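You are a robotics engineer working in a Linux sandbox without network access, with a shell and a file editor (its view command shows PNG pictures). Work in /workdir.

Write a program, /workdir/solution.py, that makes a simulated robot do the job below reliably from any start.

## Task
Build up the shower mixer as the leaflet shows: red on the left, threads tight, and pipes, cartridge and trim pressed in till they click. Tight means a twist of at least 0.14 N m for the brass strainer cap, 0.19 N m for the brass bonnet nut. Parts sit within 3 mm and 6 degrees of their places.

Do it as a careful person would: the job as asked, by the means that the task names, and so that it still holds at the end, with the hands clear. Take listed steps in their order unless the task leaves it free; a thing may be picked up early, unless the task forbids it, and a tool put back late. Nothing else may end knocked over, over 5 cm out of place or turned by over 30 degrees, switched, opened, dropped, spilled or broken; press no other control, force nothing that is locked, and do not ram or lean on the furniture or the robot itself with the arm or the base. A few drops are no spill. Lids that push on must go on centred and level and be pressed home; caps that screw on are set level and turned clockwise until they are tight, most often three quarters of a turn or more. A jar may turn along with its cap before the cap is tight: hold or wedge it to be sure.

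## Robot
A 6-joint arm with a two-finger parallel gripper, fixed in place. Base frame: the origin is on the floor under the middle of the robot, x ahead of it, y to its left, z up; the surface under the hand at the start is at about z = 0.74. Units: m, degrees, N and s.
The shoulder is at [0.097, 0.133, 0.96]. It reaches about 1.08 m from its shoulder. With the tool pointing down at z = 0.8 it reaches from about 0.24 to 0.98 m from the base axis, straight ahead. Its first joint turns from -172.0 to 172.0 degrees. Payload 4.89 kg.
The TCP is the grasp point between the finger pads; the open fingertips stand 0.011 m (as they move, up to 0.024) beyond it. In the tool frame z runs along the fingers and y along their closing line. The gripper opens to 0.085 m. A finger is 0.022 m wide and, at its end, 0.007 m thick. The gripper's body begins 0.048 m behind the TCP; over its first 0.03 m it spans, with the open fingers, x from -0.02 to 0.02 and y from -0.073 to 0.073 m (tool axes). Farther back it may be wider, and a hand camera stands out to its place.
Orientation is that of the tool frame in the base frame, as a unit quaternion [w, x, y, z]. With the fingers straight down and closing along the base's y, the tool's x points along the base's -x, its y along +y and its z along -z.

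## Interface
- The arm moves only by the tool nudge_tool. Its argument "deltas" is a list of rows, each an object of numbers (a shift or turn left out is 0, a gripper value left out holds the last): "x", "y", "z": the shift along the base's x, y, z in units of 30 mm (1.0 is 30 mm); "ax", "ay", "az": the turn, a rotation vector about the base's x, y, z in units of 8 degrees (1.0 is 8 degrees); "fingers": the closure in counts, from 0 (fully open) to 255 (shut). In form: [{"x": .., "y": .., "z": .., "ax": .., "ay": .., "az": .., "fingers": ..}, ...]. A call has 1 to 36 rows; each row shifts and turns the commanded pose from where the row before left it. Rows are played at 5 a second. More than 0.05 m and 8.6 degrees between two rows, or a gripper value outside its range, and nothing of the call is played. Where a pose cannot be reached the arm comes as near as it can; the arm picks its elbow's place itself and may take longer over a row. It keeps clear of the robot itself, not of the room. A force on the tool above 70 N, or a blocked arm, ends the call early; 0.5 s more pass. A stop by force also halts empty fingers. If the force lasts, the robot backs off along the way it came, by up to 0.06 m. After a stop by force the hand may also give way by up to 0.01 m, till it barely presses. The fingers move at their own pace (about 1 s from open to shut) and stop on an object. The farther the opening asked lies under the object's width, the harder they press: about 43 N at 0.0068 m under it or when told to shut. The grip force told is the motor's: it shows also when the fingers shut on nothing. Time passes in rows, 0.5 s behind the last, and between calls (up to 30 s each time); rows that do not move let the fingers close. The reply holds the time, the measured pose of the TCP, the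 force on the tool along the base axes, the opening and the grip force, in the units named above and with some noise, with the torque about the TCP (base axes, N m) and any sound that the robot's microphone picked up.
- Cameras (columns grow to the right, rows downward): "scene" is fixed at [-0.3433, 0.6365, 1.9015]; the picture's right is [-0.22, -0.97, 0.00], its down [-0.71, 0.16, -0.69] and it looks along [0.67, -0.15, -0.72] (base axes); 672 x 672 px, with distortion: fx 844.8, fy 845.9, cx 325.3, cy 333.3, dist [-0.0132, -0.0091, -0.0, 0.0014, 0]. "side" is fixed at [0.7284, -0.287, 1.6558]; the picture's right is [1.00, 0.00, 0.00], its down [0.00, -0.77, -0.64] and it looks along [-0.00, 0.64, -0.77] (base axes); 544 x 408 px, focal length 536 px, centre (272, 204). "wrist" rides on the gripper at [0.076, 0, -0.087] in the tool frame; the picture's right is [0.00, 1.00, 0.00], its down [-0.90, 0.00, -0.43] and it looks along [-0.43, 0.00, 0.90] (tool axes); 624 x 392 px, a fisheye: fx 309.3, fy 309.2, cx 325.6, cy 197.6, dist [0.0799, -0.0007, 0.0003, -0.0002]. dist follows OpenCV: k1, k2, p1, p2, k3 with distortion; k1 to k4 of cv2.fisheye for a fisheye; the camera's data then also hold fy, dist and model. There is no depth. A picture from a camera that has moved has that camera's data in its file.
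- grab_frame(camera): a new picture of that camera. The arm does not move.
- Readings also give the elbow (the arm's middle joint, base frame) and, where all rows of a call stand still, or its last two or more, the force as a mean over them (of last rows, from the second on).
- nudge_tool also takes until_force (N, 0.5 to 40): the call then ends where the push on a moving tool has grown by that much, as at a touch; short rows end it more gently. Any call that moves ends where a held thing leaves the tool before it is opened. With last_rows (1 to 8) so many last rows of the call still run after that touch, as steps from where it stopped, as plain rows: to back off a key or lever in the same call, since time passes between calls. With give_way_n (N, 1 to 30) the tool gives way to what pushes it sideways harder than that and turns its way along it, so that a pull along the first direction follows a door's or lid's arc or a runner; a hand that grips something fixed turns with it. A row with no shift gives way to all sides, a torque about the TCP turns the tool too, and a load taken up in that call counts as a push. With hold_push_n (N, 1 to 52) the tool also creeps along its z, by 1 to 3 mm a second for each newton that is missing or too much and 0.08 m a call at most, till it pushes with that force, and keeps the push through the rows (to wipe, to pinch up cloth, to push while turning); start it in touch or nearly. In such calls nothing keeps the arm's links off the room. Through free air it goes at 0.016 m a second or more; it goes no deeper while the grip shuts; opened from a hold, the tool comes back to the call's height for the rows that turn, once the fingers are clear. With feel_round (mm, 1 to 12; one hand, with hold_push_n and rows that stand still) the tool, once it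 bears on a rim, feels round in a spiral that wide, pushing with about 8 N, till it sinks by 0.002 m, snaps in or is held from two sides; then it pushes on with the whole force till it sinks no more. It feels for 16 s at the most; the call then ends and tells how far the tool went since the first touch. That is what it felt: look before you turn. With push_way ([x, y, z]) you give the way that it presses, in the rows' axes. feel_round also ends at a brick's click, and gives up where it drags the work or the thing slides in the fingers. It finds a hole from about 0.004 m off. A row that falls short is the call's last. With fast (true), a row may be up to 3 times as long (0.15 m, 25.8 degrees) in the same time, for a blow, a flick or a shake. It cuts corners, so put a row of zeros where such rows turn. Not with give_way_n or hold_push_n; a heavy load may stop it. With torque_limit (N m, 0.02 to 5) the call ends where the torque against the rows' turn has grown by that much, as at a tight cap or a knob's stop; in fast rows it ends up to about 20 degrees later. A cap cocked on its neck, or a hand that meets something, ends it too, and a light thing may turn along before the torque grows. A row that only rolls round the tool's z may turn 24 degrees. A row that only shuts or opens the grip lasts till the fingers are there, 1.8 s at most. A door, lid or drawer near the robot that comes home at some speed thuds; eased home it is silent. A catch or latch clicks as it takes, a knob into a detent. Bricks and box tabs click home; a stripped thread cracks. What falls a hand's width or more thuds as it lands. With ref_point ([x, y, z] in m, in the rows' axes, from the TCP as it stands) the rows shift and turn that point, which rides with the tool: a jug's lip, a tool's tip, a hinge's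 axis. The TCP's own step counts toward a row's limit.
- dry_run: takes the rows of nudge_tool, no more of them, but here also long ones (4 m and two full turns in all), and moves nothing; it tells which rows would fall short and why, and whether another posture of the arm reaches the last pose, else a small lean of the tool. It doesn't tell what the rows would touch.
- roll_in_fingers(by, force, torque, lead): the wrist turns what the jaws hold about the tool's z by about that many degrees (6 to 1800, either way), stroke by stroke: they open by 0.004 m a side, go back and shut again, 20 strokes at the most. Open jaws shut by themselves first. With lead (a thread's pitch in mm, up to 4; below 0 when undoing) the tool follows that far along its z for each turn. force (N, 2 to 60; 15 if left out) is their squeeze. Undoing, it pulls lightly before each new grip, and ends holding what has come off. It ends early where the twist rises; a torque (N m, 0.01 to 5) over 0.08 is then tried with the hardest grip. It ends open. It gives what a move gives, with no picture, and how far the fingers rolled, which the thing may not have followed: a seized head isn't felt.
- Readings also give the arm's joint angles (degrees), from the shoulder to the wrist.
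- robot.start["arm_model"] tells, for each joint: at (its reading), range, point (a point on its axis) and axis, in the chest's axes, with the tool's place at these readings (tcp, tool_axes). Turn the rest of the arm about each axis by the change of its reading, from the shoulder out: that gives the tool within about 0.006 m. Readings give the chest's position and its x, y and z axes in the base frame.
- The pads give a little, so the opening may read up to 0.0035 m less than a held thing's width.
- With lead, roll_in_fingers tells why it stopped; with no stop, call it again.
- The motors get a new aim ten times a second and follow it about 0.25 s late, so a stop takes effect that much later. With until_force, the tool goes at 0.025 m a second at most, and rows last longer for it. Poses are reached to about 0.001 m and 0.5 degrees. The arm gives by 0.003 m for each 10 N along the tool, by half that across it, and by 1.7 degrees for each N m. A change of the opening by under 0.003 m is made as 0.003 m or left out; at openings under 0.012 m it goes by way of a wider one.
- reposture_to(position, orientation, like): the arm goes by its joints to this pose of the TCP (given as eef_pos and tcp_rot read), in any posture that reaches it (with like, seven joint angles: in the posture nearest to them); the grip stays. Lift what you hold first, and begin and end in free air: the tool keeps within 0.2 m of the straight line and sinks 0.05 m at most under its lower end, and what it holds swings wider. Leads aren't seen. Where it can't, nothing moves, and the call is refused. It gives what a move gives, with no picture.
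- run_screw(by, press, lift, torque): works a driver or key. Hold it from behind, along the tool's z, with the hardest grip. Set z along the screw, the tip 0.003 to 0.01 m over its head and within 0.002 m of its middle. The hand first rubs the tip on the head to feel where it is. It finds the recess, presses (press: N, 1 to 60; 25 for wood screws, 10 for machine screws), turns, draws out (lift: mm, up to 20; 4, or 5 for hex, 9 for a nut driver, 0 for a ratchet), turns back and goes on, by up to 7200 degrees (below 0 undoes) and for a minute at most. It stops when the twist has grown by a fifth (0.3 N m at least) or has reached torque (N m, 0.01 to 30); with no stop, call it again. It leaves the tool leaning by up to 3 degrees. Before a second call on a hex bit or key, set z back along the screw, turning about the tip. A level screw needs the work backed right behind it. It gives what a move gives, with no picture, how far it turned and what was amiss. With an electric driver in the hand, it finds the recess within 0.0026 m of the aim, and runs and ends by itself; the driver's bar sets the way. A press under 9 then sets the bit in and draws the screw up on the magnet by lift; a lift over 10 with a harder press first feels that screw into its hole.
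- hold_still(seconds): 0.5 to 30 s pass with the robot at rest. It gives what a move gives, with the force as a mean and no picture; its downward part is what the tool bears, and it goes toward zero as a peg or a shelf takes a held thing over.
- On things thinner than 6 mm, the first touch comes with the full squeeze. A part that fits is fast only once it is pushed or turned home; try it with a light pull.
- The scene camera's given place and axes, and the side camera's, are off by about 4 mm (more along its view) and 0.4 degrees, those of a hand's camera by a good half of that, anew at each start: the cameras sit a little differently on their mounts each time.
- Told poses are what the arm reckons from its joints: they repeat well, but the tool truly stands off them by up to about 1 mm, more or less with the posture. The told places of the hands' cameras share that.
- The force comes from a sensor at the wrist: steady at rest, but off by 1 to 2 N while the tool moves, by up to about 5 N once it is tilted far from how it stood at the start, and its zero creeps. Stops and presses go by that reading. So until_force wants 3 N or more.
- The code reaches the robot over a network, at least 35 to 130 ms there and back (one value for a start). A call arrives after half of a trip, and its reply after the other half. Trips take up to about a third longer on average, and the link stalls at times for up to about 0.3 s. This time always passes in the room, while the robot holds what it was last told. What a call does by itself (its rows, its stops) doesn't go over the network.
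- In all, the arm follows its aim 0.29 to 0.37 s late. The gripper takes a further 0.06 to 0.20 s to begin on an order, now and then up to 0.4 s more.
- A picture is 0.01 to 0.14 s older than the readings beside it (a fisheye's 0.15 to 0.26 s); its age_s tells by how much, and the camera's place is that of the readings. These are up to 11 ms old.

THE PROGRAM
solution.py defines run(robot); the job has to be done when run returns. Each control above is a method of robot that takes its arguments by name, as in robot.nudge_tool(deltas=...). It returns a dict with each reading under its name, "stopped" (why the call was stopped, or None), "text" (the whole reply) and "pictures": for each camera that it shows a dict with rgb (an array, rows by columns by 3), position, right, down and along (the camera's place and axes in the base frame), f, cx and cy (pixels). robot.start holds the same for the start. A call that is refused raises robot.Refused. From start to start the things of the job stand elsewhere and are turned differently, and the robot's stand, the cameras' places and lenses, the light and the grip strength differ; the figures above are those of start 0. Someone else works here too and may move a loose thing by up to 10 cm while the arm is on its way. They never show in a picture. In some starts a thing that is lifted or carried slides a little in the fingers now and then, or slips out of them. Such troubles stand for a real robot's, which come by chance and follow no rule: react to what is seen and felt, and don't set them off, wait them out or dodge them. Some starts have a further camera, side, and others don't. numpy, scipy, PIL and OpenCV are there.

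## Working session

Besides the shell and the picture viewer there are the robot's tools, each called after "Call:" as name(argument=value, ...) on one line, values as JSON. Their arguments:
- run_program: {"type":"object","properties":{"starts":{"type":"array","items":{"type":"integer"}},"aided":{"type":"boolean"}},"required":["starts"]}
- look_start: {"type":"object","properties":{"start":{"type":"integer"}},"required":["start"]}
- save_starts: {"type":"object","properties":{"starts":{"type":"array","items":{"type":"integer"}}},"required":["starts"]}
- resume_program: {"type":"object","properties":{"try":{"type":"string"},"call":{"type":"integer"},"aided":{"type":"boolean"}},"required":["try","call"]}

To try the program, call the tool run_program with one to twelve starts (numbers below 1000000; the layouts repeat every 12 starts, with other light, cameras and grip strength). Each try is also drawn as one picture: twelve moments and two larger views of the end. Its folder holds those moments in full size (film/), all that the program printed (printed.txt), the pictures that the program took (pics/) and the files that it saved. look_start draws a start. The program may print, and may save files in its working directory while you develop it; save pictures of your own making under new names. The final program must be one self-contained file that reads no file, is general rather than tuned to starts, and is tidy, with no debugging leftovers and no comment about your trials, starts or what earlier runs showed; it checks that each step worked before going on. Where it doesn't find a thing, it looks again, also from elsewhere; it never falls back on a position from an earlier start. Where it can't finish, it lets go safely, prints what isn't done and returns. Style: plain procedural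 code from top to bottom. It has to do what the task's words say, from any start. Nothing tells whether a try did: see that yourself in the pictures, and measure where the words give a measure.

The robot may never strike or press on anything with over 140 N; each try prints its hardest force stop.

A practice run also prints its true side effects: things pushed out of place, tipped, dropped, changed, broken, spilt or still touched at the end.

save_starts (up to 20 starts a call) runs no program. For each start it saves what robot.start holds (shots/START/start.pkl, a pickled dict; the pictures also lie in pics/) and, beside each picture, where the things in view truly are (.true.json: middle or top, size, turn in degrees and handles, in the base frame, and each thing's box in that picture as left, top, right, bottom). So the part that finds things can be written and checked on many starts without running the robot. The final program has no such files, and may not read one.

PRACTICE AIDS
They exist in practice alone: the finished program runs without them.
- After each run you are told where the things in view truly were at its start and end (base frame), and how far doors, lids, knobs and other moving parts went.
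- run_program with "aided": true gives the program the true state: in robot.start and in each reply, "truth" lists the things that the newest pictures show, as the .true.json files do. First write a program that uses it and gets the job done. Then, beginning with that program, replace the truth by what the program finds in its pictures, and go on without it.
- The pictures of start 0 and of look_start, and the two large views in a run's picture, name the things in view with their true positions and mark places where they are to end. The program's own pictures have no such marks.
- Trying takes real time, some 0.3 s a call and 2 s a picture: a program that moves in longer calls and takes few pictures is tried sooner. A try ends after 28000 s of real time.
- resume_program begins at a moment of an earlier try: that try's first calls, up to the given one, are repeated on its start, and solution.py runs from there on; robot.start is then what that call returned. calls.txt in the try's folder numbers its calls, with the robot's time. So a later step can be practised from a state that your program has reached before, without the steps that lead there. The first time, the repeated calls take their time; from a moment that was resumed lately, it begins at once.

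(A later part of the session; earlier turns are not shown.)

```bash
cd /workdir; cat dev/a_geo.py dev/b_parts.py dev/c_vis.py
```

```text
import functools
import math

import cv2
import numpy as np
from scipy.spatial import ConvexHull
from scipy.spatial.transform import Rotation

MM = 0.001
TABLE = 0.74
UP = np.array([0.0, 0.0, 1.0])
ACROSS = np.array([0.0, 1.0, 0.0])


def unit(v):
    v = np.asarray(v, float)
    return v / np.linalg.norm(v, axis=-1, keepdims=True)


def wrap(angle, period=360.0):
    return (angle + period / 2) % period - period / 2


def heading(angle):
    a = math.radians(angle)
    return np.array([math.cos(a), math.sin(a), 0.0])


def bearing(v):
    return math.degrees(math.atan2(v[1], v[0]))


def turn(axis, angle):
    return Rotation.from_rotvec(unit(axis) * math.radians(angle)).as_matrix()


def rotvec(rot):
    return np.degrees(Rotation.from_matrix(rot).as_rotvec())


def at_height(p, z):
    return np.array([p[0], p[1], z])


def pose(place=(0, 0, 0), axes=None):
    """The 4 x 4 matrix of a place and of axes (as columns)."""
    m = np.eye(4)
    m[:3, 3] = place
    if axes is not None:
        m[:3, :3] = axes
    return m


def upright(place, yaw):
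    return pose(place, turn(UP, yaw))


def apply(m, points):
    return np.asarray(points, float) @ m[:3, :3].T + m[:3, 3]


def shifted(m, shift):
    return pose(m[:3, 3] + shift, m[:3, :3])


def changed(m, change):
    """A pose shifted by change[:3] and turned about its own origin by the rotation vector change[3:]."""
    return pose(m[:3, 3] + change[:3], Rotation.from_rotvec(change[3:], degrees=True).as_matrix() @ m[:3, :3])


def frame(x, z):
    """Axes with the given z, and with x as near to the given one as can be."""
    z = unit(z)
    x = unit(x - z * (x @ z))
    return np.column_stack([x, np.cross(z, x), z])


def camera_axes(pic):
    u, _, vt = np.linalg.svd(np.array([pic["right"], pic["down"], pic["along"]], float))
    return u @ vt


def project(pic, points):
    """Pixels of points given in the base frame."""
    p = (np.asarray(points, float) - pic["position"]) @ camera_axes(pic).T
    k = pic.get("dist")
    if pic.get("model") == "fisheye":
        r = np.maximum(np.hypot(p[..., 0], p[..., 1]), 1e-9)
        t = np.arctan2(r, p[..., 2])
        t2 = t * t
        s = t * (1 + t2 * (k[0] + t2 * (k[1] + t2 * (k[2] + t2 * k[3])))) / r
        s = np.where(t < 1.5, s, 10 / r)
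        x, y = p[..., 0] * s, p[..., 1] * s
    else:
        z = np.maximum(p[..., 2], 1e-3)
        x, y = np.clip(p[..., 0] / z, -1.2, 1.2), np.clip(p[..., 1] / z, -1.2, 1.2)
        if k is not None:
            r2 = x * x + y * y
            s = 1 + r2 * (k[0] + r2 * (k[1] + r2 * k[4]))
            x, y = (x * s + 2 * k[2] * x * y + k[3] * (r2 + 2 * x * x),
                    y * s + k[2] * (r2 + 2 * y * y) + 2 * k[3] * x * y)
    return np.stack([pic["cx"] + pic["f"] * x, pic["cy"] + pic.get("fy", pic["f"]) * y], -1)


def rays(pic, pixels):
    """Directions in the base frame along which pixels look."""
    px = np.asarray(pixels, float)
    lens = np.array([[pic["f"], 0, pic["cx"]], [0, pic.get("fy", pic["f"]), pic["cy"]], [0, 0, 1.0]])
    k = np.asarray(pic.get("dist", np.zeros(5)), float)
    undo = cv2.fisheye.undistortPoints if pic.get("model") == "fisheye" else cv2.undistortPoints
    xy = undo(px.reshape(-1, 1, 2).copy(), lens, k).reshape(px.shape)
    return unit(np.concatenate([xy, np.ones(px.shape[:-1] + (1,))], -1)) @ camera_axes(pic)


def on_level(pic, pixels, z):
    d = rays(pic, pixels)
    return pic["position"] + d * ((z - pic["position"][2]) / d[..., 2:])


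# Shapes: convex solids, each a set of points, measured in millimetres from the middle of the part's foot.
# The body's x points to its cold side and its y to the back.

def disc(radius, z, x=0, y=0, n=48):
    a = np.arange(n) * 2 * math.pi / n
    return np.column_stack([x + radius * np.cos(a), y + radius * np.sin(a), np.full(n, z)]) * MM


def drum(*profile, x=0, y=0, n=48):
    return np.vstack([disc(radius, z, x, y, n) for radius, z in profile])


def box(xs, ys, zs):
    return np.array([(x, y, z) for x in xs for y in ys for z in zs]) * MM


def tube(radius, half_length, yaw):
    return drum((radius, -half_length), (radius, half_length), n=12) @ frame(UP, heading(yaw)).T + INLET_HEIGHT * UP


INLET_HEIGHT = 0.0563
BLOCK = box((-110, 110), (-70, 70), (0, 38.4))
LABELS = [("red", box((-79, -57), (-57, -35), [38.4])), ("blue", box((57, 79), (-57, -35), [38.4]))]
POSTS = [drum((4, 46), (4, 107.1), x=x, y=y, n=24) for x in (-34, 34) for y in (-44, 44)]
CASTING = [tube(13.5, 128, 0), tube(14, 68, 90), box((-42, 42), (-52, 52), (38, 43)),
           drum((23, 40), (23, 88), (18.5, 105), n=12)] + [drum((14, 40), (14, 82), x=x, n=12) for x in (-66, 66)]
LEAFLET = [box((-210, 210), (14.1 * k, 193), (0, 26.5 * (k + 1))) for k in range(10)]

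# What the cameras see of each thing: solids with their tints.
LOOKS = {
    "body": [("brass", box((-126, 126), (-14, 14), [56]))] + LABELS,
    "bores": [("dark", solid) for solid in [disc(13.6, 105), disc(7.6, 82.1, -66), disc(7.6, 82.1, 66)] + POSTS] + LABELS,
    "leaflet": [("grey", box((-210, 210), (0, 12), [8]))],
    "strainer": [("white", drum((7.5, 30), (7.5, 40)))],
    "cap": [("brass", drum((17.4, 0), (17.4, 23.5), (15, 26), n=6) @ turn(UP, 30))],
    "red pipe": [("red", drum((7.5, 0), (7.5, 90)))],
    "blue pipe": [("blue", drum((7.5, 0), (7.5, 90)))],
    "cartridge": [("white", drum((12, 0), (13.4, 1.5), (13.4, 50))), ("grey", drum((8.5, 50), (8.5, 87))),
                  ("brass", drum((4.7, 87), (4.7, 106)))],
    "nut": [("brass", drum((21.7, 0), (21.7, 16.5), (20.2, 18)))],
    "ring": [("red", drum((15, 0), (15, 12)))],
    "sleeve": [("grey", disc(25, 60)), ("dark", disc(22.5, 60))],
    "plate": [("grey", disc(85, 2)), ("red", disc(11, 5, -57)), ("blue", disc(11, 5, 57))],
    "lever": [("grey", drum((21, 25), (17.5, 30))), ("grey", box((21, 85), (-5.5, 5.5), (19, 23)))],
    "button": [("grey", drum((13, 7), (13, 14.5), (11.5, 16)))],
}
HOLES = {"nut": 10, "ring": 8.5, "sleeve": 22.5, "plate": 28, "lever": 8}
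LUG = ("blue", box((13, 17.5), (-2.4, 2.4), (45, 50)))
END_FOR_END = pose((0, 0, 0.09), turn((1, 0, 0), 180))

# The room that each part takes up.
BULK = {name: [solid for _, solid in solids] for name, solids in LOOKS.items()}
BULK.update(strainer=[drum((7.5, 0), (7.5, 40))], sleeve=[drum((25, 0), (25, 60))], button=[drum((13, 0), (13, 16))],
            plate=[drum((28, 0), (28, 20)), drum((85, 0), (85, 2), (28, 7))],
            lever=[drum((21, 0), (21, 30)), BULK["lever"][1]])

# The score that a clear sight of each part gets on the map.
PAR = {"strainer": 0.78, "cap": 0.68, "red pipe": 0.82, "blue pipe": 0.82, "cartridge": 0.62, "nut": 0.68, "ring": 0.68,
       "sleeve": 0.3, "plate": 0.6, "lever": 0.5, "button": 0.82}


def stances(name):
    """The poses in which a part can rest on the level z = 0, about the origin."""
    period = {"cap": 60, "plate": 360, "lever": 360}.get(name, 1)
    found = [] if "pipe" in name else [upright((0, 0, 0), yaw) for yaw in range(0, period, 6)]
    if name in ("red pipe", "blue pipe", "cartridge"):
        _, radius, length = np.vstack(BULK[name]).max(0)
        lying = pose((-length / 2, 0, radius), turn(ACROSS, 90))
        found += [upright((0, 0, 0), yaw) @ lying for yaw in range(0, 180 if "pipe" in name else 360, 6)]
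    return found


def cloud(solids, step=0.006):
    """Points that fill the solids."""
    points = list(solids)
    for solid in solids:
        ticks = [np.linspace(low, high, 2 + int((high - low) / step)) for low, high in zip(solid.min(0), solid.max(0))]
        grid = np.stack(np.meshgrid(*ticks), -1).reshape(-1, 3)
        faces = ConvexHull(solid).equations
        points.append(grid[np.max(grid @ faces[:, :3].T + faces[:, 3], 1) < 1e-6])
    return np.vstack(points)


LENS_AXES = frame(np.array([0.0, 1.0, 0.0]), [-0.4305, 0, 0.9026])
NOMINAL_MOUNT = pose([0.076, 0, -0.087], LENS_AXES)


def ramp(v, zero, one):
    return np.clip((v - zero) / (one - zero), 0, 1)


def prepared(pic):
    """Rates each pixel's colour against that of the table's wood, which takes out the light and the colour cast."""
    pic = dict(pic, clear=np.pad(np.ones(np.subtract(pic["rgb"].shape[:2], 6), np.float32), 3))
    pic["smooth"] = cv2.GaussianBlur(pic["rgb"].astype(np.float32), (0, 0), 0.6)
    logs = np.log(pic["smooth"] + 10)
    a, b, light = logs[..., 0] - logs[..., 1], logs[..., 2] - logs[..., 1], logs.mean(-1)
    wood = (a > 0.1) & (a < 0.5) & (b < -0.2) & (b > -0.6) & (light > 4.2)
    a, b, light = (v - np.median(v[wood]) for v in (a, b, light))
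    blue = ramp(b, 0.55, 0.8)
    grey = ramp(b, 0.1, 0.22) * ramp(a, 0.03, -0.06) * (1 - blue)
    pic["tints"] = {
        "brass": ramp(b, -0.2, -0.4),
        "red": ramp(a, 0.25, 0.5) * ramp(b, -0.15, 0.05),
        "blue": blue,
        "grey": grey,
        "white": grey * ramp(light, -0.15, 0.1),
        "dark": ramp(light, -0.5, -1.3),
    }
    return pic


def mounted(pic, mount):
    """The picture with its camera placed by the tool's pose and the camera's mount."""
    m = pic["tool"] @ mount
    return dict(pic, position=m[:3, 3], right=m[:3, 0], down=m[:3, 1], along=m[:3, 2])


def sample(image, pixels):
    px = np.asarray(pixels, np.float32)
    return cv2.remap(image, px[..., 0], px[..., 1], cv2.INTER_LINEAR)


def outline(pic, solid):
    """Points along the outline of a convex solid as the camera sees it, with their outward normals in the picture."""
    sight = solid - pic["position"]
    local = sight @ frame(pic["right"], sight.mean(0))
    corners = solid[cv2.convexHull((local[:, :2] / local[:, 2:]).astype(np.float32), returnPoints=False)[:, 0]]
    corners = np.vstack([corners, corners[:1]])
    way = np.r_[0, np.cumsum(np.linalg.norm(np.diff(project(pic, corners), axis=0), axis=1))]
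    at = np.linspace(0, way[-1], int(np.clip(way[-1] / 3, 8, 200)) + 1)[:-1] + 0.7
    points, ahead = (np.column_stack([np.interp(s, way, c, period=way[-1]) for c in corners.T]) for s in (at, at + 0.3))
    px = project(pic, points)
    normals = unit(project(pic, ahead) - px + 1e-9)[:, ::-1] * (1, -1)
    return points, normals * np.sign(np.sum(normals * (px - px.mean(0))))


def find_edges(pic, px, normals, tint, reach):
    """Seeks along each normal for the sharpest edge that has the tint on its inner side."""
    steps = np.arange(-reach - 2.5, reach + 2.6, 0.5)
    line = px[:, None] + normals[:, None] * steps[:, None]
    sideways = normals[:, None, ::-1] * (1, -1)
    colour = sum(sample(pic["smooth"], line + k * sideways) for k in (-1, 0, 1)) / 3
    inside = sample(pic["tints"][tint], line)
    slope = np.linalg.norm(colour[:, 2:] - colour[:, :-2], axis=-1)[:, 3:-3]
    before, here, after = slope[:, :-2], slope[:, 1:-1], slope[:, 2:]
    fall = (inside[:, :-8] - inside[:, 8:])[:, 1:-1]
    merit = np.sqrt(here) * fall * ((here >= before) & (here >= after) & (here > 3) & (fall > 0.15))
    pick = np.arange(len(px)), merit.argmax(1)
    bend = np.minimum(before[pick] - 2 * here[pick] + after[pick], -1e-6)
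    offset = steps[5:-5][pick[1]] + 0.25 * (before[pick] - after[pick]) / bend
    return px + normals * offset[:, None], merit[pick] > 0


def fit_outline(pics, solids, guess, slack, reaches=(5, 3, 2, 1.5), mount=None):
    slack = np.r_[np.multiply(slack[:3], MM), slack[3:], [0] * 6 if mount is None else [0.003] * 3 + [0.5] * 3]
    free = slack > 0

    def unpack(x):
        change = np.zeros(12)
        change[free] = x * slack[free]
        if mount is None:
            return changed(guess, change[:6]), None, pics
        new_mount = changed(mount, change[6:])
        return changed(guess, change[:6]), new_mount, [mounted(pic, new_mount) for pic in pics]

    def misses(x):
        where, _, views = unpack(x)
        return np.concatenate([np.sum((project(view, apply(where, points)) - edges) * normals, 1)
                               for view, (points, edges, normals) in zip(views, matches)])

    x = np.zeros(free.sum())
    for reach in reaches:
        where, _, views = unpack(x)
        matches, in_sight = [], 0
        for view in views:
            found = []
            for tint, solid in solids:
                points, normals = outline(view, apply(where, solid))
                px = project(view, points)
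                edges, ok = find_edges(view, px, normals, tint, reach)
                seen = sample(view["clear"], px[None])[0] > 0.99
                in_sight += seen.sum()
                found.append((apply(np.linalg.inv(where), points)[ok & seen], edges[ok & seen], normals[ok & seen]))
            matches.append([np.vstack(column) for column in zip(*found)])
        for _ in range(4):
            miss = misses(x)
            slopes = np.column_stack([(misses(x + 0.001 * e) - miss) / 0.001 for e in np.eye(len(x))])
            weight = 1 / (1 + (3 * miss / reach) ** 2)
            x = x - np.linalg.solve(slopes.T * weight @ slopes + np.eye(len(x)), slopes.T * weight @ miss + x)
    where, new_mount, _ = unpack(x)
    return where, np.sum(abs(misses(x)) < 0.8) / max(in_sight, 30), new_mount


def without(pic, solids):
    """The picture with the pixels that these solids cover left out."""
    clear = pic["clear"].copy()
    for solid in solids:
        if np.all(unit(solid - pic["position"]) @ pic["along"] > 0.1):
            cv2.fillPoly(clear, [project(pic, outline(pic, solid)[0]).round().astype(np.int32)], 0)
    return dict(pic, clear=cv2.erode(clear, np.ones((3, 3), np.uint8)))


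def new_plan(pics, origin, half_x, half_y, cell=0.002):
    """A map of the surface round the origin, on which the pictures are laid level by level."""
    xs, ys = (np.arange(-round(half / cell), round(half / cell) + 1) * cell for half in (half_x, half_y))
    places = apply(origin, np.dstack(np.meshgrid(xs, ys, [0.0], indexing="ij")))
    return {"pics": pics, "origin": origin, "cell": cell, "places": places, "levels": {}}


def plan_view(plan, tint, height):
    """A tint on a level, seen from above: the mean over the pictures. What lies on that level comes out sharp."""
    level = round(height / 0.004) * 0.004
    if level not in plan["levels"]:
        points, total, weights = plan["places"] + level * UP, 0, 1e-3
        for pic in plan["pics"]:
            px, sight = project(pic, points), points - pic["position"]
            weight = (sample(pic["clear"], px) * (sight[..., 2] ** 2 / np.sum(sight ** 2, -1)) ** 2).astype(np.float32)
            total, weights = total + weight * np.array([sample(t, px) for t in pic["tints"].values()]), weights + weight
        plan["levels"][level] = dict(zip(plan["pics"][0]["tints"], total / weights))
    return plan["levels"][level][tint]


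def stencil(solid, hole, cell):
    """Weights that take the mean inside a solid's footprint, less the mean over a band round it."""
    fine, middle = cell / 3, int((abs(solid[:, :2]).max() + 0.008) / cell) * 3 + 4
    inside = np.zeros((2 * middle + 1,) * 2, np.uint8)
    cv2.fillConvexPoly(inside, cv2.convexHull((solid[:, 1::-1] / fine + middle).round().astype(np.int32)), 1)
    if hole:
        cv2.circle(inside, (middle, middle), round(hole / fine), 0, -1)
    gap = cv2.distanceTransform(1 - inside, cv2.DIST_L2, 5) * fine
    band = (gap > 0.002) & (gap < 0.006)
    weights = (inside / inside.sum() - band / band.sum()).astype(np.float32)
    return 9 * cv2.resize(weights, None, fx=1 / 3, fy=1 / 3, interpolation=cv2.INTER_AREA)


def match(plan, name, stances, count=1, looks=None):
    """The best places on the map for a thing in any of these stances, as pairs of a score (0 to 1) and a pose."""
    best, which = np.full(plan["places"].shape[:2], -1.0), 0
    for k, stance in enumerate(stances):
        scores, standing = [], abs(stance[2, 2]) > 0.9
        for tint, solid in looks or LOOKS[name]:
            solid = apply(stance, solid)
            view = plan_view(plan, tint, solid[:, 2].max() if standing else solid[:, 2].mean())
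            hole = HOLES.get(name, 0) * MM * (standing and not scores)
            scores.append(cv2.filter2D(view, -1, stencil(solid, hole, plan["cell"])))
        score = (np.mean(scores, 0) + np.min(scores, 0)) / 2
        best, which = np.maximum(best, score), np.where(score > best, k, which)
    found = []
    for _ in range(count):
        at = np.unravel_index(best.argmax(), best.shape)
        found.append((best[at], pose(plan["places"][at], plan["origin"][:3, :3]) @ stances[which[at]]))
        best[np.linalg.norm(plan["places"] - plan["places"][at], axis=-1) < 0.014] = -1
    return found
```

```bash
cd /workdir; cat dev/d_arm.py dev/e_world.py
```

```text
# The arm. ARM holds its measures, its last reply, the tool's pose as read and as commanded, and the part in the hand.

ARM = {"held": None, "clicks": 0}
FULL_OPEN = 0.0853
GIVE = 0.0004
ROLL_LIMIT = 166


class Setback(Exception):
    """A step went otherwise than planned."""


def note(reply):
    w, x, y, z = reply["tcp_rot"]
    ARM.update(reply=reply, tool=pose(reply["eef_pos"], Rotation.from_quat([x, y, z, w]).as_matrix()))
    ARM["clicks"] += any(word in row for row in reply["text"].split("\n") if "heard" in row for word in ("snap", "click"))
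    part = ARM["held"]
    if part and (reply["opening"] < part["width"] - 0.008 or "left the tool" in (reply["stopped"] or "")):
        ARM.update(held=None, aim=ARM["tool"])
        raise Setback(f"the {part['name']} slipped out of the fingers")
    return reply


def connect(robot):
    """Takes the arm's measures from its model and notes where it stands."""
    model = robot.start["arm_model"]
    base, _, shoulder, elbow, wrist, hand, flange = np.array(model["point"], float)
    across = np.array(model["axis"][1])
    ARM.update(robot=robot, mount=NOMINAL_MOUNT, base=base + robot.start["chest position"],
               offset=(hand - base) @ across, link=abs((flange - hand) @ model["axis"][5]),
               stem=(model["tcp"] - hand) @ model["axis"][6], upper=np.linalg.norm(np.cross(elbow - shoulder, across)),
               fore=np.linalg.norm(np.cross(wrist - elbow, across)))
    note(robot.start)
    ARM["aim"] = ARM["tool"]


def wrist_of(place, z):
    """For a TCP and a tool axis: the wrist's three centres, and the tool's x when the last joint reads zero."""
    hand = place - ARM["stem"] * z
    out = hand - ARM["base"]
    across = heading(bearing(out) + math.degrees(math.acos(min(ARM["offset"] / math.hypot(*out[:2]), 1))))
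    link = unit(np.cross(z, across))
    knee = hand - ARM["link"] * link
    return [hand, knee, knee - ARM["offset"] * across], -link


def spare_reach(tool):
    wrist = wrist_of(tool[:3, 3], tool[:3, 2])[0][2]
    return ARM["upper"] + ARM["fore"] - 0.008 - np.linalg.norm(wrist - ARM["base"])


def roll_of(tool):
    zero = wrist_of(tool[:3, 3], tool[:3, 2])[1]
    return math.degrees(math.atan2(np.cross(zero, tool[:3, 0]) @ tool[:3, 2], zero @ tool[:3, 0]))


def rolled(place, z, roll):
    z = unit(z)
    return pose(place, frame(turn(z, roll) @ wrist_of(place, z)[1], z))


def within_reach(tool):
    while spare_reach(tool) < 0:
        tool = shifted(tool, -0.003 * heading(bearing(tool[:3, 3] - ARM["base"])))
    return tool


def arm_points(tool):
    """Points on the underside of the wrist and the forearm."""
    centres = wrist_of(tool[:3, 3], tool[:3, 2])[0]
    back = ARM["base"] - centres[2]
    span = np.linalg.norm(back)
    rise = math.acos(min((ARM["fore"] ** 2 + span ** 2 - ARM["upper"] ** 2) / (2 * ARM["fore"] * span), 1))
    centres.append(centres[2] + ARM["fore"] * turn(np.cross(back, UP), math.degrees(rise)) @ unit(back))
    spine = np.vstack([np.linspace(a, b, n) for a, b, n in zip(centres, centres[1:], (4, 4, 10))])
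    return (spine[:, None] + np.vstack([disc(45, -30, n=8), [0, 0, -0.055]])).reshape(-1, 3)


def tip(opening):
    """How far the fingertips stand beyond the TCP."""
    return np.interp(opening, [0.018, 0.031, 0.045, 0.0585, 0.072, 0.0853], [24.3, 23.7, 21.9, 19.5, 16, 11.1]) * MM


def finger_solids(opening):
    half, end = opening / 2 / MM, tip(opening) / MM
    pad = box((-11, 11), (half, half + 7.5), (end - 38, end))
    knuckle = np.vstack([box((-14, 14), (half + 1, half + 13), [end - 33]),
                         box((-19.5, 19.5), (half - 2, half + 27), [end - 48]),
                         box((-19.5, 19.5), (8, 40 + 0.8 * half), [-78])])
    return [solid * (1, side, 1) for solid in (pad, knuckle) for side in (1, -1)]


@functools.lru_cache(maxsize=None)
def hand_points(opening):
    housing = [drum((38, -78), (44, -130), n=12), box((-58, 100), (-25, 25), (-78, -125))]
    return np.vstack([cloud(finger_solids(opening), 0.005), cloud(housing, 0.009)])


def apart(a, b):
    return np.linalg.norm(a[:3, 3] - b[:3, 3]), np.linalg.norm(rotvec(b[:3, :3] @ a[:3, :3].T))


def line(start, goal, step=0.045, turn_step=8.0):
    """The poses of a straight move."""
    change = np.r_[goal[:3, 3] - start[:3, 3], rotvec(goal[:3, :3] @ start[:3, :3].T)]
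    distance, angle = apart(start, goal)
    n = max(1, math.ceil(distance / step), math.ceil(angle / turn_step))
    return [changed(start, change * k / n) for k in range(1, n + 1)]


def follow(path, opening=None, **options):
    """Plays the poses as rows. Tells whether they ran to their end."""
    for first in range(0, len(path), 36):
        rows = []
        for goal in path[first:first + 36]:
            shift, spin = goal[:3, 3] - ARM["aim"][:3, 3], rotvec(goal[:3, :3] @ ARM["aim"][:3, :3].T)
            rows.append(dict(zip(("x", "y", "z", "ax", "ay", "az"), np.r_[shift / 0.03, spin / 8].round(5).tolist())))
            if opening is not None:
                rows[-1]["fingers"] = float(np.clip(255 * (1 - opening / FULL_OPEN), 0, 255))
            ARM["aim"] = goal
        reply = note(ARM["robot"].nudge_tool(deltas=rows, **options))
        if reply["stopped"] or "out of reach" in reply["text"]:
            ARM["aim"] = ARM["tool"]
            return False
    return True


def move(goal, step=0.045, **options):
    return follow(line(ARM["aim"], goal, step) + [goal], **options)


def advance(shift, step=0.015, **options):
    return move(shifted(ARM["aim"], shift), step, **options)


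def spin(angle, step=23, **options):
    """Rolls the tool about its own axis; pointing down, a positive angle is clockwise."""
    count = max(math.ceil(abs(angle) / step), 1)
    return follow([ARM["aim"] @ upright((0, 0, 0), angle * (k + 1) / count) for k in range(count)], **options)


def settle(goal, within=0.0004, tries=7, way=-UP):
    """Goes to a pose and corrects what the joints leave over; they only answer to steps of about a millimetre."""
    if max(np.divide(apart(ARM["aim"], goal), (0.0001, 0.05))) > 1:
        move(goal, 0.01)
    for k in range(tries):
        distance, angle = apart(ARM["tool"], goal)
        if distance > 0.01 or angle > 5:
            raise Setback("the hand did not get to its place")
        if distance < within * (1 + 0.1 * k) and angle < 0.45:
            break
        miss = np.r_[goal[:3, 3] - ARM["tool"][:3, 3], rotvec(goal[:3, :3] @ ARM["tool"][:3, :3].T)]
        ARM["aim"] = changed(goal, -miss * (1 if distance > 0.001 or angle > 0.45 else 0.6))
        follow([shifted(goal, -0.002 * way), goal, goal])


def set_fingers(opening):
    follow([ARM["aim"]] * 2, opening=opening)


def force():
    """The mean force on the tool at rest."""
    return np.array(note(ARM["robot"].hold_still(seconds=0.5))["mean force"])


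def ease(way, tare):
    """Backs off until the tool barely pushes."""
    for _ in range(4):
        push = (tare - force()) @ way
        ARM["aim"] = ARM["tool"]
        if push < 3:
            break
        advance(-way * push * GIVE)


def take_picture():
    """A picture from the hand's camera, without the pixels that the fingers cover."""
    pic = prepared(ARM["robot"].grab_frame(camera="wrist")["pictures"]["wrist"])
    pic["tool"] = pose(ARM["tool"][:3, 3], camera_axes(pic).T @ LENS_AXES.T)
    fingers = [apply(pic["tool"], solid) for solid in finger_solids(ARM["reply"]["opening"])]
    return without(mounted(pic, ARM["mount"]), fingers)


# The table. WORLD holds the poses of the body and the leaflet, and the loose and the fitted parts with theirs.

WORLD = {"body": None, "leaflet": None, "plate's rest": [], "loose": [], "fitted": [], "steps": [],
         "pipe axes": {}, "failed holds": [], "in doubt": True}
CELL, MAP_CORNER, MAP_SHAPE = 0.001, np.array([-0.3, -1.2]), (2400, 1700)


def solids_of(parts):
    return [apply(part["pose"], solid) for part in parts for solid in BULK[part["name"]]]


def middle_of(part):
    points = np.vstack(BULK[part["name"]][:1 if part["name"] == "lever" else None])
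    return apply(part["pose"], (points.min(0) + points.max(0)) / 2)


def is_standing(part):
    return part["pose"][2, 2] > 0.9


def mixer_solids():
    return [apply(WORLD["body"], solid) for solid in CASTING + POSTS + [s for _, s in LABELS]] + solids_of(WORLD["fitted"])


def obstacles(*leaving_out):
    leaflet = [] if WORLD["leaflet"] is None else [apply(WORLD["leaflet"], solid) for solid in LEAFLET]
    loose = [part for part in WORLD["loose"] if not any(part is other for other in leaving_out)]
    return [apply(WORLD["body"], BLOCK)] + mixer_solids() + leaflet + solids_of(loose)


def cells(points):
    return np.clip((points[..., :2] - MAP_CORNER) / CELL, 0, np.subtract(MAP_SHAPE[::-1], 1)).round().astype(np.int32)


def relief(solids, margin):
    """A map of the heights of these solids, each grown by the margin."""
    heights = np.full(MAP_SHAPE, TABLE - MM, np.float32)
    for solid in sorted(solids, key=lambda points: points[:, 2].max()):
        corners, top = cv2.convexHull(cells(solid)), solid[:, 2].max() + margin
        cv2.fillConvexPoly(heights, corners, top)
        cv2.polylines(heights, [corners], True, top, max(2 * round(margin / CELL), 1))
    return heights


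def sunk(points, heights):
    """How far the deepest of the points lies under the map; less than zero where all are clear."""
    at = cells(points)
    return np.max(heights[at[..., 1], at[..., 0]] - points[..., 2])


def load_points(opening):
    """The hand and what it holds, in the tool's frame."""
    part, hand = ARM["held"], hand_points(round(opening, 3))
    return np.vstack([hand, apply(part["grip"], cloud(BULK[part["name"]]))]) if part else hand


def travel(goal, opening=None):
    """Goes to the goal over everything in the way. The last joint never passes its stop, nor does the arm overreach."""
    start, heights = ARM["aim"], relief(obstacles(), 0.025)
    points = np.vstack([load_points(ARM["reply"]["opening"]), load_points(opening or ARM["reply"]["opening"])])
    ends = [np.r_[m[:3, 3], m[:3, 2], roll_of(m)] for m in (start, goal)]
    count = 2 + int(max(abs(ends[1][6] - ends[0][6]) / 7.5, apart(start, goal)[0] / 0.035, apart(start, goal)[1] / 7))
    marks = [within_reach(rolled(v[:3], v[3:6], v[6])) for v in np.linspace(*ends, count)]
    floor = np.maximum(heights, TABLE + 0.02)
    needs = np.array([m[2, 3] + max(sunk(np.vstack([apply(m, points), arm_points(m)]), floor), 0) for m in marks])
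    steps = np.arange(count)
    levels = np.max(needs - 0.02 * np.maximum(abs(steps[:, None] - steps) - 1, 0), 1)
    marks = [start] + [within_reach(pose(at_height(m[:3, 3], z), m[:3, :3])) for m, z in zip(marks, levels)] + [goal]
    path = [m for a, b in zip(marks, marks[1:]) for m in line(a, b, 0.048, 8.4)]
    if not follow(path + [goal] * 2, opening=opening):
        raise Setback("the arm was stopped on its way")


def view_pose(target, height, roll):
    """A tool pose that has the target in the middle of what the camera sees above the fingers."""
    z, sight = -UP, unit(NOMINAL_MOUNT[:3, :3] @ (0, -0.2, 1))
    for _ in range(40):
        tool = rolled(target, z, roll)
        along = tool[:3, :3] @ sight
        tool = shifted(tool, along * height / along[2] - tool[:3, :3] @ NOMINAL_MOUNT[:3, 3])
        if spare_reach(tool) > 0.01:
            break
        z = unit(z + 0.03 * heading(bearing(target - ARM["base"])))
    return tool


def look_from(tool):
    """Takes a picture from this pose, or from over it where something is in the way."""
    points = np.vstack([apply(tool, hand_points(FULL_OPEN)), arm_points(tool)])
    travel(within_reach(shifted(tool, UP * max(sunk(points, relief(obstacles(), 0.025)), 0))), FULL_OPEN)
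    return take_picture()


def turned_about_up(yaws):
    return [upright((0, 0, 0), yaw) for yaw in yaws]


def measure_body(guess):
    """Looks into the body from four sides, which tells its pose and how the camera sits on the hand."""
    WORLD["body"] = guess
    pics = [look_from(pose(guess[:3, 3] + 0.16 * UP, frame(guess[:3, :3] @ heading(side), -UP)))
            for side in (150, -130, -50, 30)]
    ports = [(tint, solid) for tint, solid in LOOKS["bores"] if not any(solid is post for post in POSTS)]
    body = match(new_plan(pics, guess, 0.14, 0.11), "body", turned_about_up(range(-8, 9)), looks=ports)[0][1]
    body, quality, mount = fit_outline(pics, LOOKS["bores"], body, (5, 5, 0, 0, 0, 3), (8, 5, 3, 2, 1.5), NOMINAL_MOUNT)
    if quality > 0.35:
        WORLD["body"], ARM["mount"] = body, mount
    return quality > 0.35


def find_body():
    pics = [prepared(pic) for camera, pic in ARM["robot"].start["pictures"].items() if camera == "scene"]
    for attempt in range(3):
        plan = new_plan(pics, pose((0.5, 0, TABLE)), 0.55, 0.8, 0.004)
        if measure_body(match(plan, "body", turned_about_up(range(0, 360, 4)))[0][1]):
            return
        pics = [look_from(view_pose(at_height(0.65 * heading(side), TABLE), 0.5, 30 * attempt)) for side in (-45, -15, 15, 45)]
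    raise Setback("the mixer's body was not found")


def looks_of(part):
    return LOOKS[part["name"]] + [LUG] * (part["name"] == "cartridge" and part.get("lug known", False))


def refine(part, pics, reaches=(5, 3, 2, 1.5)):
    """Fits a resting part's outline to the pictures. Tells which share of the outline was seen."""
    has_yaw = part["name"] in ("cap", "plate", "lever") or not is_standing(part) or part.get("lug known", False)
    tilts = (4, 4, 4) if part["name"] == "plate" else (0, 0, 0) if is_standing(part) else (0.5, 0, 0)
    where, quality, _ = fit_outline(pics, looks_of(part), part["pose"], (3, 3, *tilts, 4 * has_yaw), reaches)
    if quality > 0.25:
        part["pose"] = where
    return quality


def identify(pics, wanted):
    """Finds the wanted parts on the table: the best matches first, and no doubtful one where another thing is."""
    pics = [without(pic, mixer_solids()) for pic in pics]
    plan = new_plan(pics, WORLD["body"], 0.62, 0.38)
    if WORLD["leaflet"] is None:
        behind = new_plan(pics, WORLD["body"] @ pose((0, 0.25, 0)), 0.4, 0.15)
        WORLD["leaflet"] = match(behind, "leaflet", turned_about_up(range(-20, 21, 2)))[0][1]
    WORLD["loose"], wanted = [], list(wanted)
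    found = [(score / PAR[name], name, where) for name in sorted(set(wanted))
             for score, where in match(plan, name, stances(name), 6)]
    for rating, name, where in sorted(found, key=lambda entry: -entry[0]):
        part = {"name": name, "pose": where}
        if name not in wanted or rating < 0.5:
            continue
        if rating < 0.85 and sunk(at_height(middle_of(part), TABLE), relief(obstacles(), 0.004)) > 0:
            continue
        showing = [pic for pic in pics if sample(pic["clear"], project(pic, [[middle_of(part)]]))[0, 0] > 0.5]
        refine(part, sorted(showing, key=lambda pic: np.linalg.norm(pic["position"] - where[:3, 3]))[:4] or pics)
        if where[:3, 2] @ WORLD["pipe axes"].get(name, where[:3, 2]) < 0:
            part["pose"] = part["pose"] @ END_FOR_END
        wanted.remove(name)
        WORLD["loose"].append(part)
    return wanted


def survey():
    """Looks the table over for the parts not yet fitted, and again from elsewhere as long as one is missing."""
    wanted = [step["name"] for step in WORLD["steps"][len(WORLD["fitted"]):]]
    for roll in (0, 60, -60):
        pics = [look_from(view_pose(apply(WORLD["body"], (x, y, 0)), 0.38, roll))
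                for k, y in enumerate((-0.22, 0, 0.2)) for x in (-0.42, -0.14, 0.14, 0.42)[::(-1) ** k]]
        if not identify(pics, wanted):
            break
    WORLD["in doubt"] = False
    plates = [part["pose"][:3, 3] for part in WORLD["loose"] if part["name"] == "plate"]
    WORLD["plate's rest"] = WORLD["plate's rest"] or plates
```

```bash
cd /workdir; cat dev/f_handle.py
```

```text
# Taking parts and putting them down. A hold is the tool's pose in the part's frame; a grip is its inverse.

# The width of each part where it is taken, and how high on a standing part the fingertips come.
WIDTHS = {"strainer": 15, "cap": 35, "red pipe": 15, "blue pipe": 15, "cartridge": 17, "nut": 44, "ring": 30,
          "sleeve": 50, "plate": 56, "lever": 42, "button": 26}
FINGERTIPS = {"strainer": 31, "cap": 12, "cartridge": 60, "nut": 4, "ring": 2, "sleeve": 42, "plate": 10, "lever": 12,
              "button": 8}
# Where along a lying part the fingers may come, the best place first.
ALONG = {"red pipe": (40, 30, 50, 20), "blue pipe": (40, 30, 50, 20), "cartridge": (69,)}
TORQUES = {"cap": 0.26, "nut": 0.32}
PLAY = 0.011
STAND_OFF = pose((0, 0, -0.06))
MARGINS = (0.002, 0.004, 0.008, 0.014)


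def hand_over(name, low, side, pitch=0):
    """The tool's pose with the fingers round the z axis, their lowest corner at this height, the camera on this side."""
    axes, end = frame(heading(side), -UP) @ turn(ACROSS, pitch), tip(WIDTHS[name] * MM)
    height = low * MM - end * axes[2, 2] + 0.011 * abs(axes[2, 0])
    return pose(at_height(-(end - 0.006) * axes[:, 2], height), axes)


def holds(part):
    """All the ways to take a part, each with a cost and with whether the part can be fitted so."""
    name, where, found = part["name"], part["pose"], []
    for pitch in (0, 14, -14, 27, -27, 40, -40, 50, -50):
        if is_standing(part):
            for side in range(-180, 180, 15):
                off = abs(wrap(side, 180))
                if name == "lever" and off > 45:
                    continue
                in_sight = {"lever": off <= 30, "plate": off <= 45, "cartridge": abs(side) <= 60}.get(name, True)
                cost = {"lever": off / 15 + 4 * (abs(side) > 90), "plate": off / 15, "cartridge": abs(side) / 10}.get(name, 0)
                hold = hand_over(name, FINGERTIPS[name], side, pitch)
                found.append((cost + abs(pitch) / 8, hold, in_sight and not pitch))
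                if not pitch:
                    found += [(cost + 2.5, hold @ pose((aside, 0, 0)), in_sight and name not in TORQUES) for aside in (-0.005, 0.005)]
        else:
            for k, along in enumerate(ALONG[name]):
                under = at_height(apply(where, (0, 0, along * MM)), np.vstack(solids_of([part]))[:, 2].min())
                base = np.linalg.inv(where) @ upright(under, bearing(where[:3, 2]))
                found += [(2 * k + abs(pitch) / 8 + side / 180, base @ hand_over(name, 2, side, pitch), "pipe" in name and not pitch)
                          for side in (0, 180)]
    return found


def crowding(tool, opening, maps):
    """How tight it is for the hand to come in to this pose: 0 with room to spare, infinite where it cannot."""
    back = tool @ STAND_OFF
    spare = min(spare_reach(tool), spare_reach(back))
    if spare < 0 or max(abs(roll_of(tool)), abs(roll_of(back))) > ROLL_LIMIT or tool[2, 2] > -0.55:
        return math.inf
    hand = apply(tool, hand_points(round(opening, 3)))
    if sunk(hand, maps[0]) > 0 or sunk(np.vstack([arm_points(tool), arm_points(back)]), maps[-1]) > 0:
        return math.inf
    swept = np.vstack([hand - k * 0.02 * tool[:3, 2] for k in range(4)])
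    touched = sum(sunk(swept, heights) > 0 for heights in maps)
    return (0, 2, 5, 12, math.inf)[touched] + 3 * (spare < 0.02)


def open_holds(part, solids=None):
    """The holds that the hand can get to, the best first."""
    maps = [relief(solids or obstacles(part), margin) for margin in MARGINS]
    found = []
    for cost, hold, ready in holds(part):
        tool = part["pose"] @ hold
        cost += crowding(tool, WIDTHS[part["name"]] * MM + PLAY, maps) + abs(roll_of(tool)) / 100
        cost += 6 * sum(max(np.divide(apart(tool, failed), (0.015, 25))) < 1 for failed in WORLD["failed holds"])
        if cost < math.inf:
            found.append((cost, hold, ready))
    return sorted(found, key=lambda entry: entry[0])


def close_on(part):
    """Shuts the fingers on a part, which brings it to the middle between them."""
    width = WIDTHS[part["name"]] * MM
    set_fingers(0)
    if not width - 0.005 < ARM["reply"]["opening"] < width + 0.003:
        raise Setback(f"the fingers did not get hold of the {part['name']}")
    grip = np.linalg.inv(ARM["tool"]) @ part["pose"]
    grip[1, 3] = 0
    ARM["held"] = dict(part, grip=grip, width=width)


def release():
    opening, ARM["held"] = ARM["held"]["width"] + PLAY, None
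    set_fingers(opening)
    ARM["aim"] = ARM["tool"]


def draw_back(distance=0.06):
    move(within_reach(ARM["aim"] @ pose((0, 0, -distance))), 0.015)


def pick_up(part, hold):
    name = part["name"]
    WORLD["in doubt"] = True
    travel(part["pose"] @ hold @ STAND_OFF, WIDTHS[name] * MM + PLAY)
    if refine(part, [without(take_picture(), mixer_solids())], (6, 4, 3, 2, 1.5)) < 0.25:
        raise Setback(f"the {name} is no longer where it was")
    goal = part["pose"] @ hold
    WORLD["failed holds"].append(goal)
    settle(goal @ STAND_OFF, 0.001, 2)
    if not move(goal, 0.005, until_force=7) and apart(ARM["tool"], goal)[0] > 0.003:
        raise Setback(f"the fingers met something on their way to the {name}")
    settle(goal, 0.0006, 3)
    close_on(part)
    WORLD["failed holds"].pop()
    WORLD["loose"] = [other for other in WORLD["loose"] if other is not part]
    lift_clear()


def lift_clear():
    """Lifts the part a little, and draws it out from under whatever overhangs it."""
    points, heights = apply(ARM["aim"], load_points(ARM["reply"]["opening"])), relief(obstacles(), 0.004)
    shifts = [0.008 * UP + reach * heading(side) for reach in np.arange(0, 0.05, 0.004) for side in range(0, 360, 20)]
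    shift = next((s for s in shifts if sunk(points + s, heights) < 0), shifts[0])
    advance(shifts[0], 0.004)
    if not move(within_reach(shifted(ARM["aim"], shift - shifts[0])), 0.004, until_force=12):
        raise Setback(f"the {ARM['held']['name']} is caught")


def free_spots(part):
    """Places within easy reach that leave room round the part, also when the mixer is finished; the nearest first."""
    radius = max(np.linalg.norm(apply(stance, solid)[:, :2], axis=1).max()
                 for stance in stances(part["name"])[-1:] for solid in BULK[part["name"]])
    heights = relief(obstacles(part) + solids_of(WORLD["steps"]), radius + 0.06)
    spots = apply(WORLD["body"], [(x, y, 0) for x in np.arange(-0.44, 0.45, 0.02) for y in np.arange(-0.28, 0.15, 0.02)])
    spots = [spot for spot in spots if sunk(spot, heights) < 0 and 0.4 < np.linalg.norm((spot - ARM["base"])[:2]) < 0.82
             and all(np.linalg.norm(spot - rest) > radius + 0.17 for rest in WORLD["plate's rest"])]
    return sorted(spots, key=lambda spot: np.linalg.norm(spot - part["pose"][:3, 3]))[:60:10]


def landing(part, hold, stance, spots, maps):
    """The best pose in which to put a part down in this stance, or None."""
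    found, now = [], part["pose"] @ hold
    for spot in spots:
        for yaw in range(0, 360, 20):
            where = upright(spot, yaw) @ stance
            tool, outward = where @ hold, heading(bearing(spot - ARM["base"]))
            cost = abs(roll_of(tool) - roll_of(now)) / 40 - 3 * tool[:3, 2] @ outward
            cost += 6 * (where[:3, 2] @ outward) * (part["name"] == "cartridge")
            found.append((cost + crowding(tool, WIDTHS[part["name"]] * MM + PLAY, maps), where))
        cost, where = min(found, key=lambda entry: entry[0])
        if cost < math.inf:
            return where
    return None


def plan_landing(part, choices):
    """One of these holds and a pose to put the part down in: as it is wanted if that can be, else as it lies."""
    spots, maps = free_spots(part), [relief(obstacles(part), margin) for margin in MARGINS]
    options = stances(part["name"])
    for stance in options[:1] + options[-1:] * (not is_standing(part)):
        for hold in choices:
            where = landing(part, hold, stance, spots, maps)
            if where is not None:
                return hold, where
    raise Setback(f"there is no place to put the {part['name']} down")


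def put_down(where):
    part = ARM["held"]
    goal = where @ np.linalg.inv(part["grip"])
    travel(shifted(goal, 0.012 * UP))
    settle(shifted(goal, 0.012 * UP), 0.001, 2)
    tare = force()
    advance(-0.018 * UP, 0.002, until_force=4)
    ease(-UP, tare)
    shift = at_height(ARM["tool"][:3, 3] - goal[:3, 3], 0)
    release()
    draw_back(0.07)
    WORLD["loose"].append({"name": part["name"], "pose": shifted(where, shift)})
    if "pipe" in part["name"]:
        WORLD["pipe axes"][part["name"]] = where[:3, 2]


def put_aside(part):
    """Moves a part to where it is easy to take. Where the hand cannot get at it, a neighbour in the way goes first."""
    choices = open_holds(part)
    if not choices:
        near = [other for other in WORLD["loose"] if np.linalg.norm(middle_of(other) - middle_of(part)) < 0.16]
        for other in sorted(near, key=lambda other: np.linalg.norm(middle_of(other) - middle_of(part)))[1:]:
            if open_holds(part, obstacles(part, other)) and open_holds(other):
                return put_aside(other)
        WORLD["in doubt"] = True
        raise Setback(f"the hand cannot get at the {part['name']}")
    hold, where = plan_landing(part, [hold for _, hold, _ in choices])
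    pick_up(part, hold)
    put_down(where)
    WORLD["in doubt"] = False


def find_lug(part):
    """Looks at the standing cartridge from all round to see where its blue lug points."""
    pics = [look_from(rolled(part["pose"][:3, 3] + 0.15 * UP, -UP, roll)) for roll in (-120, 0, 120)]
    refine(part, pics)
    options = [part["pose"] @ stance for stance in turned_about_up(range(0, 360, 3))]
    lugs = np.array([apply(where, LUG[1] * 0.5 + LUG[1].mean(0) * 0.5) for where in options])
    scores = sum(sample(pic["tints"]["blue"], project(pic, lugs)).mean(1) for pic in pics)
    if scores.max() < 0.2:
        WORLD["in doubt"] = True
        raise Setback("the cartridge's lug was not seen")
    part.update({"pose": options[scores.argmax()], "lug known": True})
    roll = roll_of(pose(part["pose"][:3, 3], frame(part["pose"][:3, 0], -UP)))
    facing = rolled(part["pose"][:3, 3] + 0.15 * UP, -UP, np.clip(roll, -ROLL_LIMIT, ROLL_LIMIT))
    refine(part, pics + [look_from(facing)])
```

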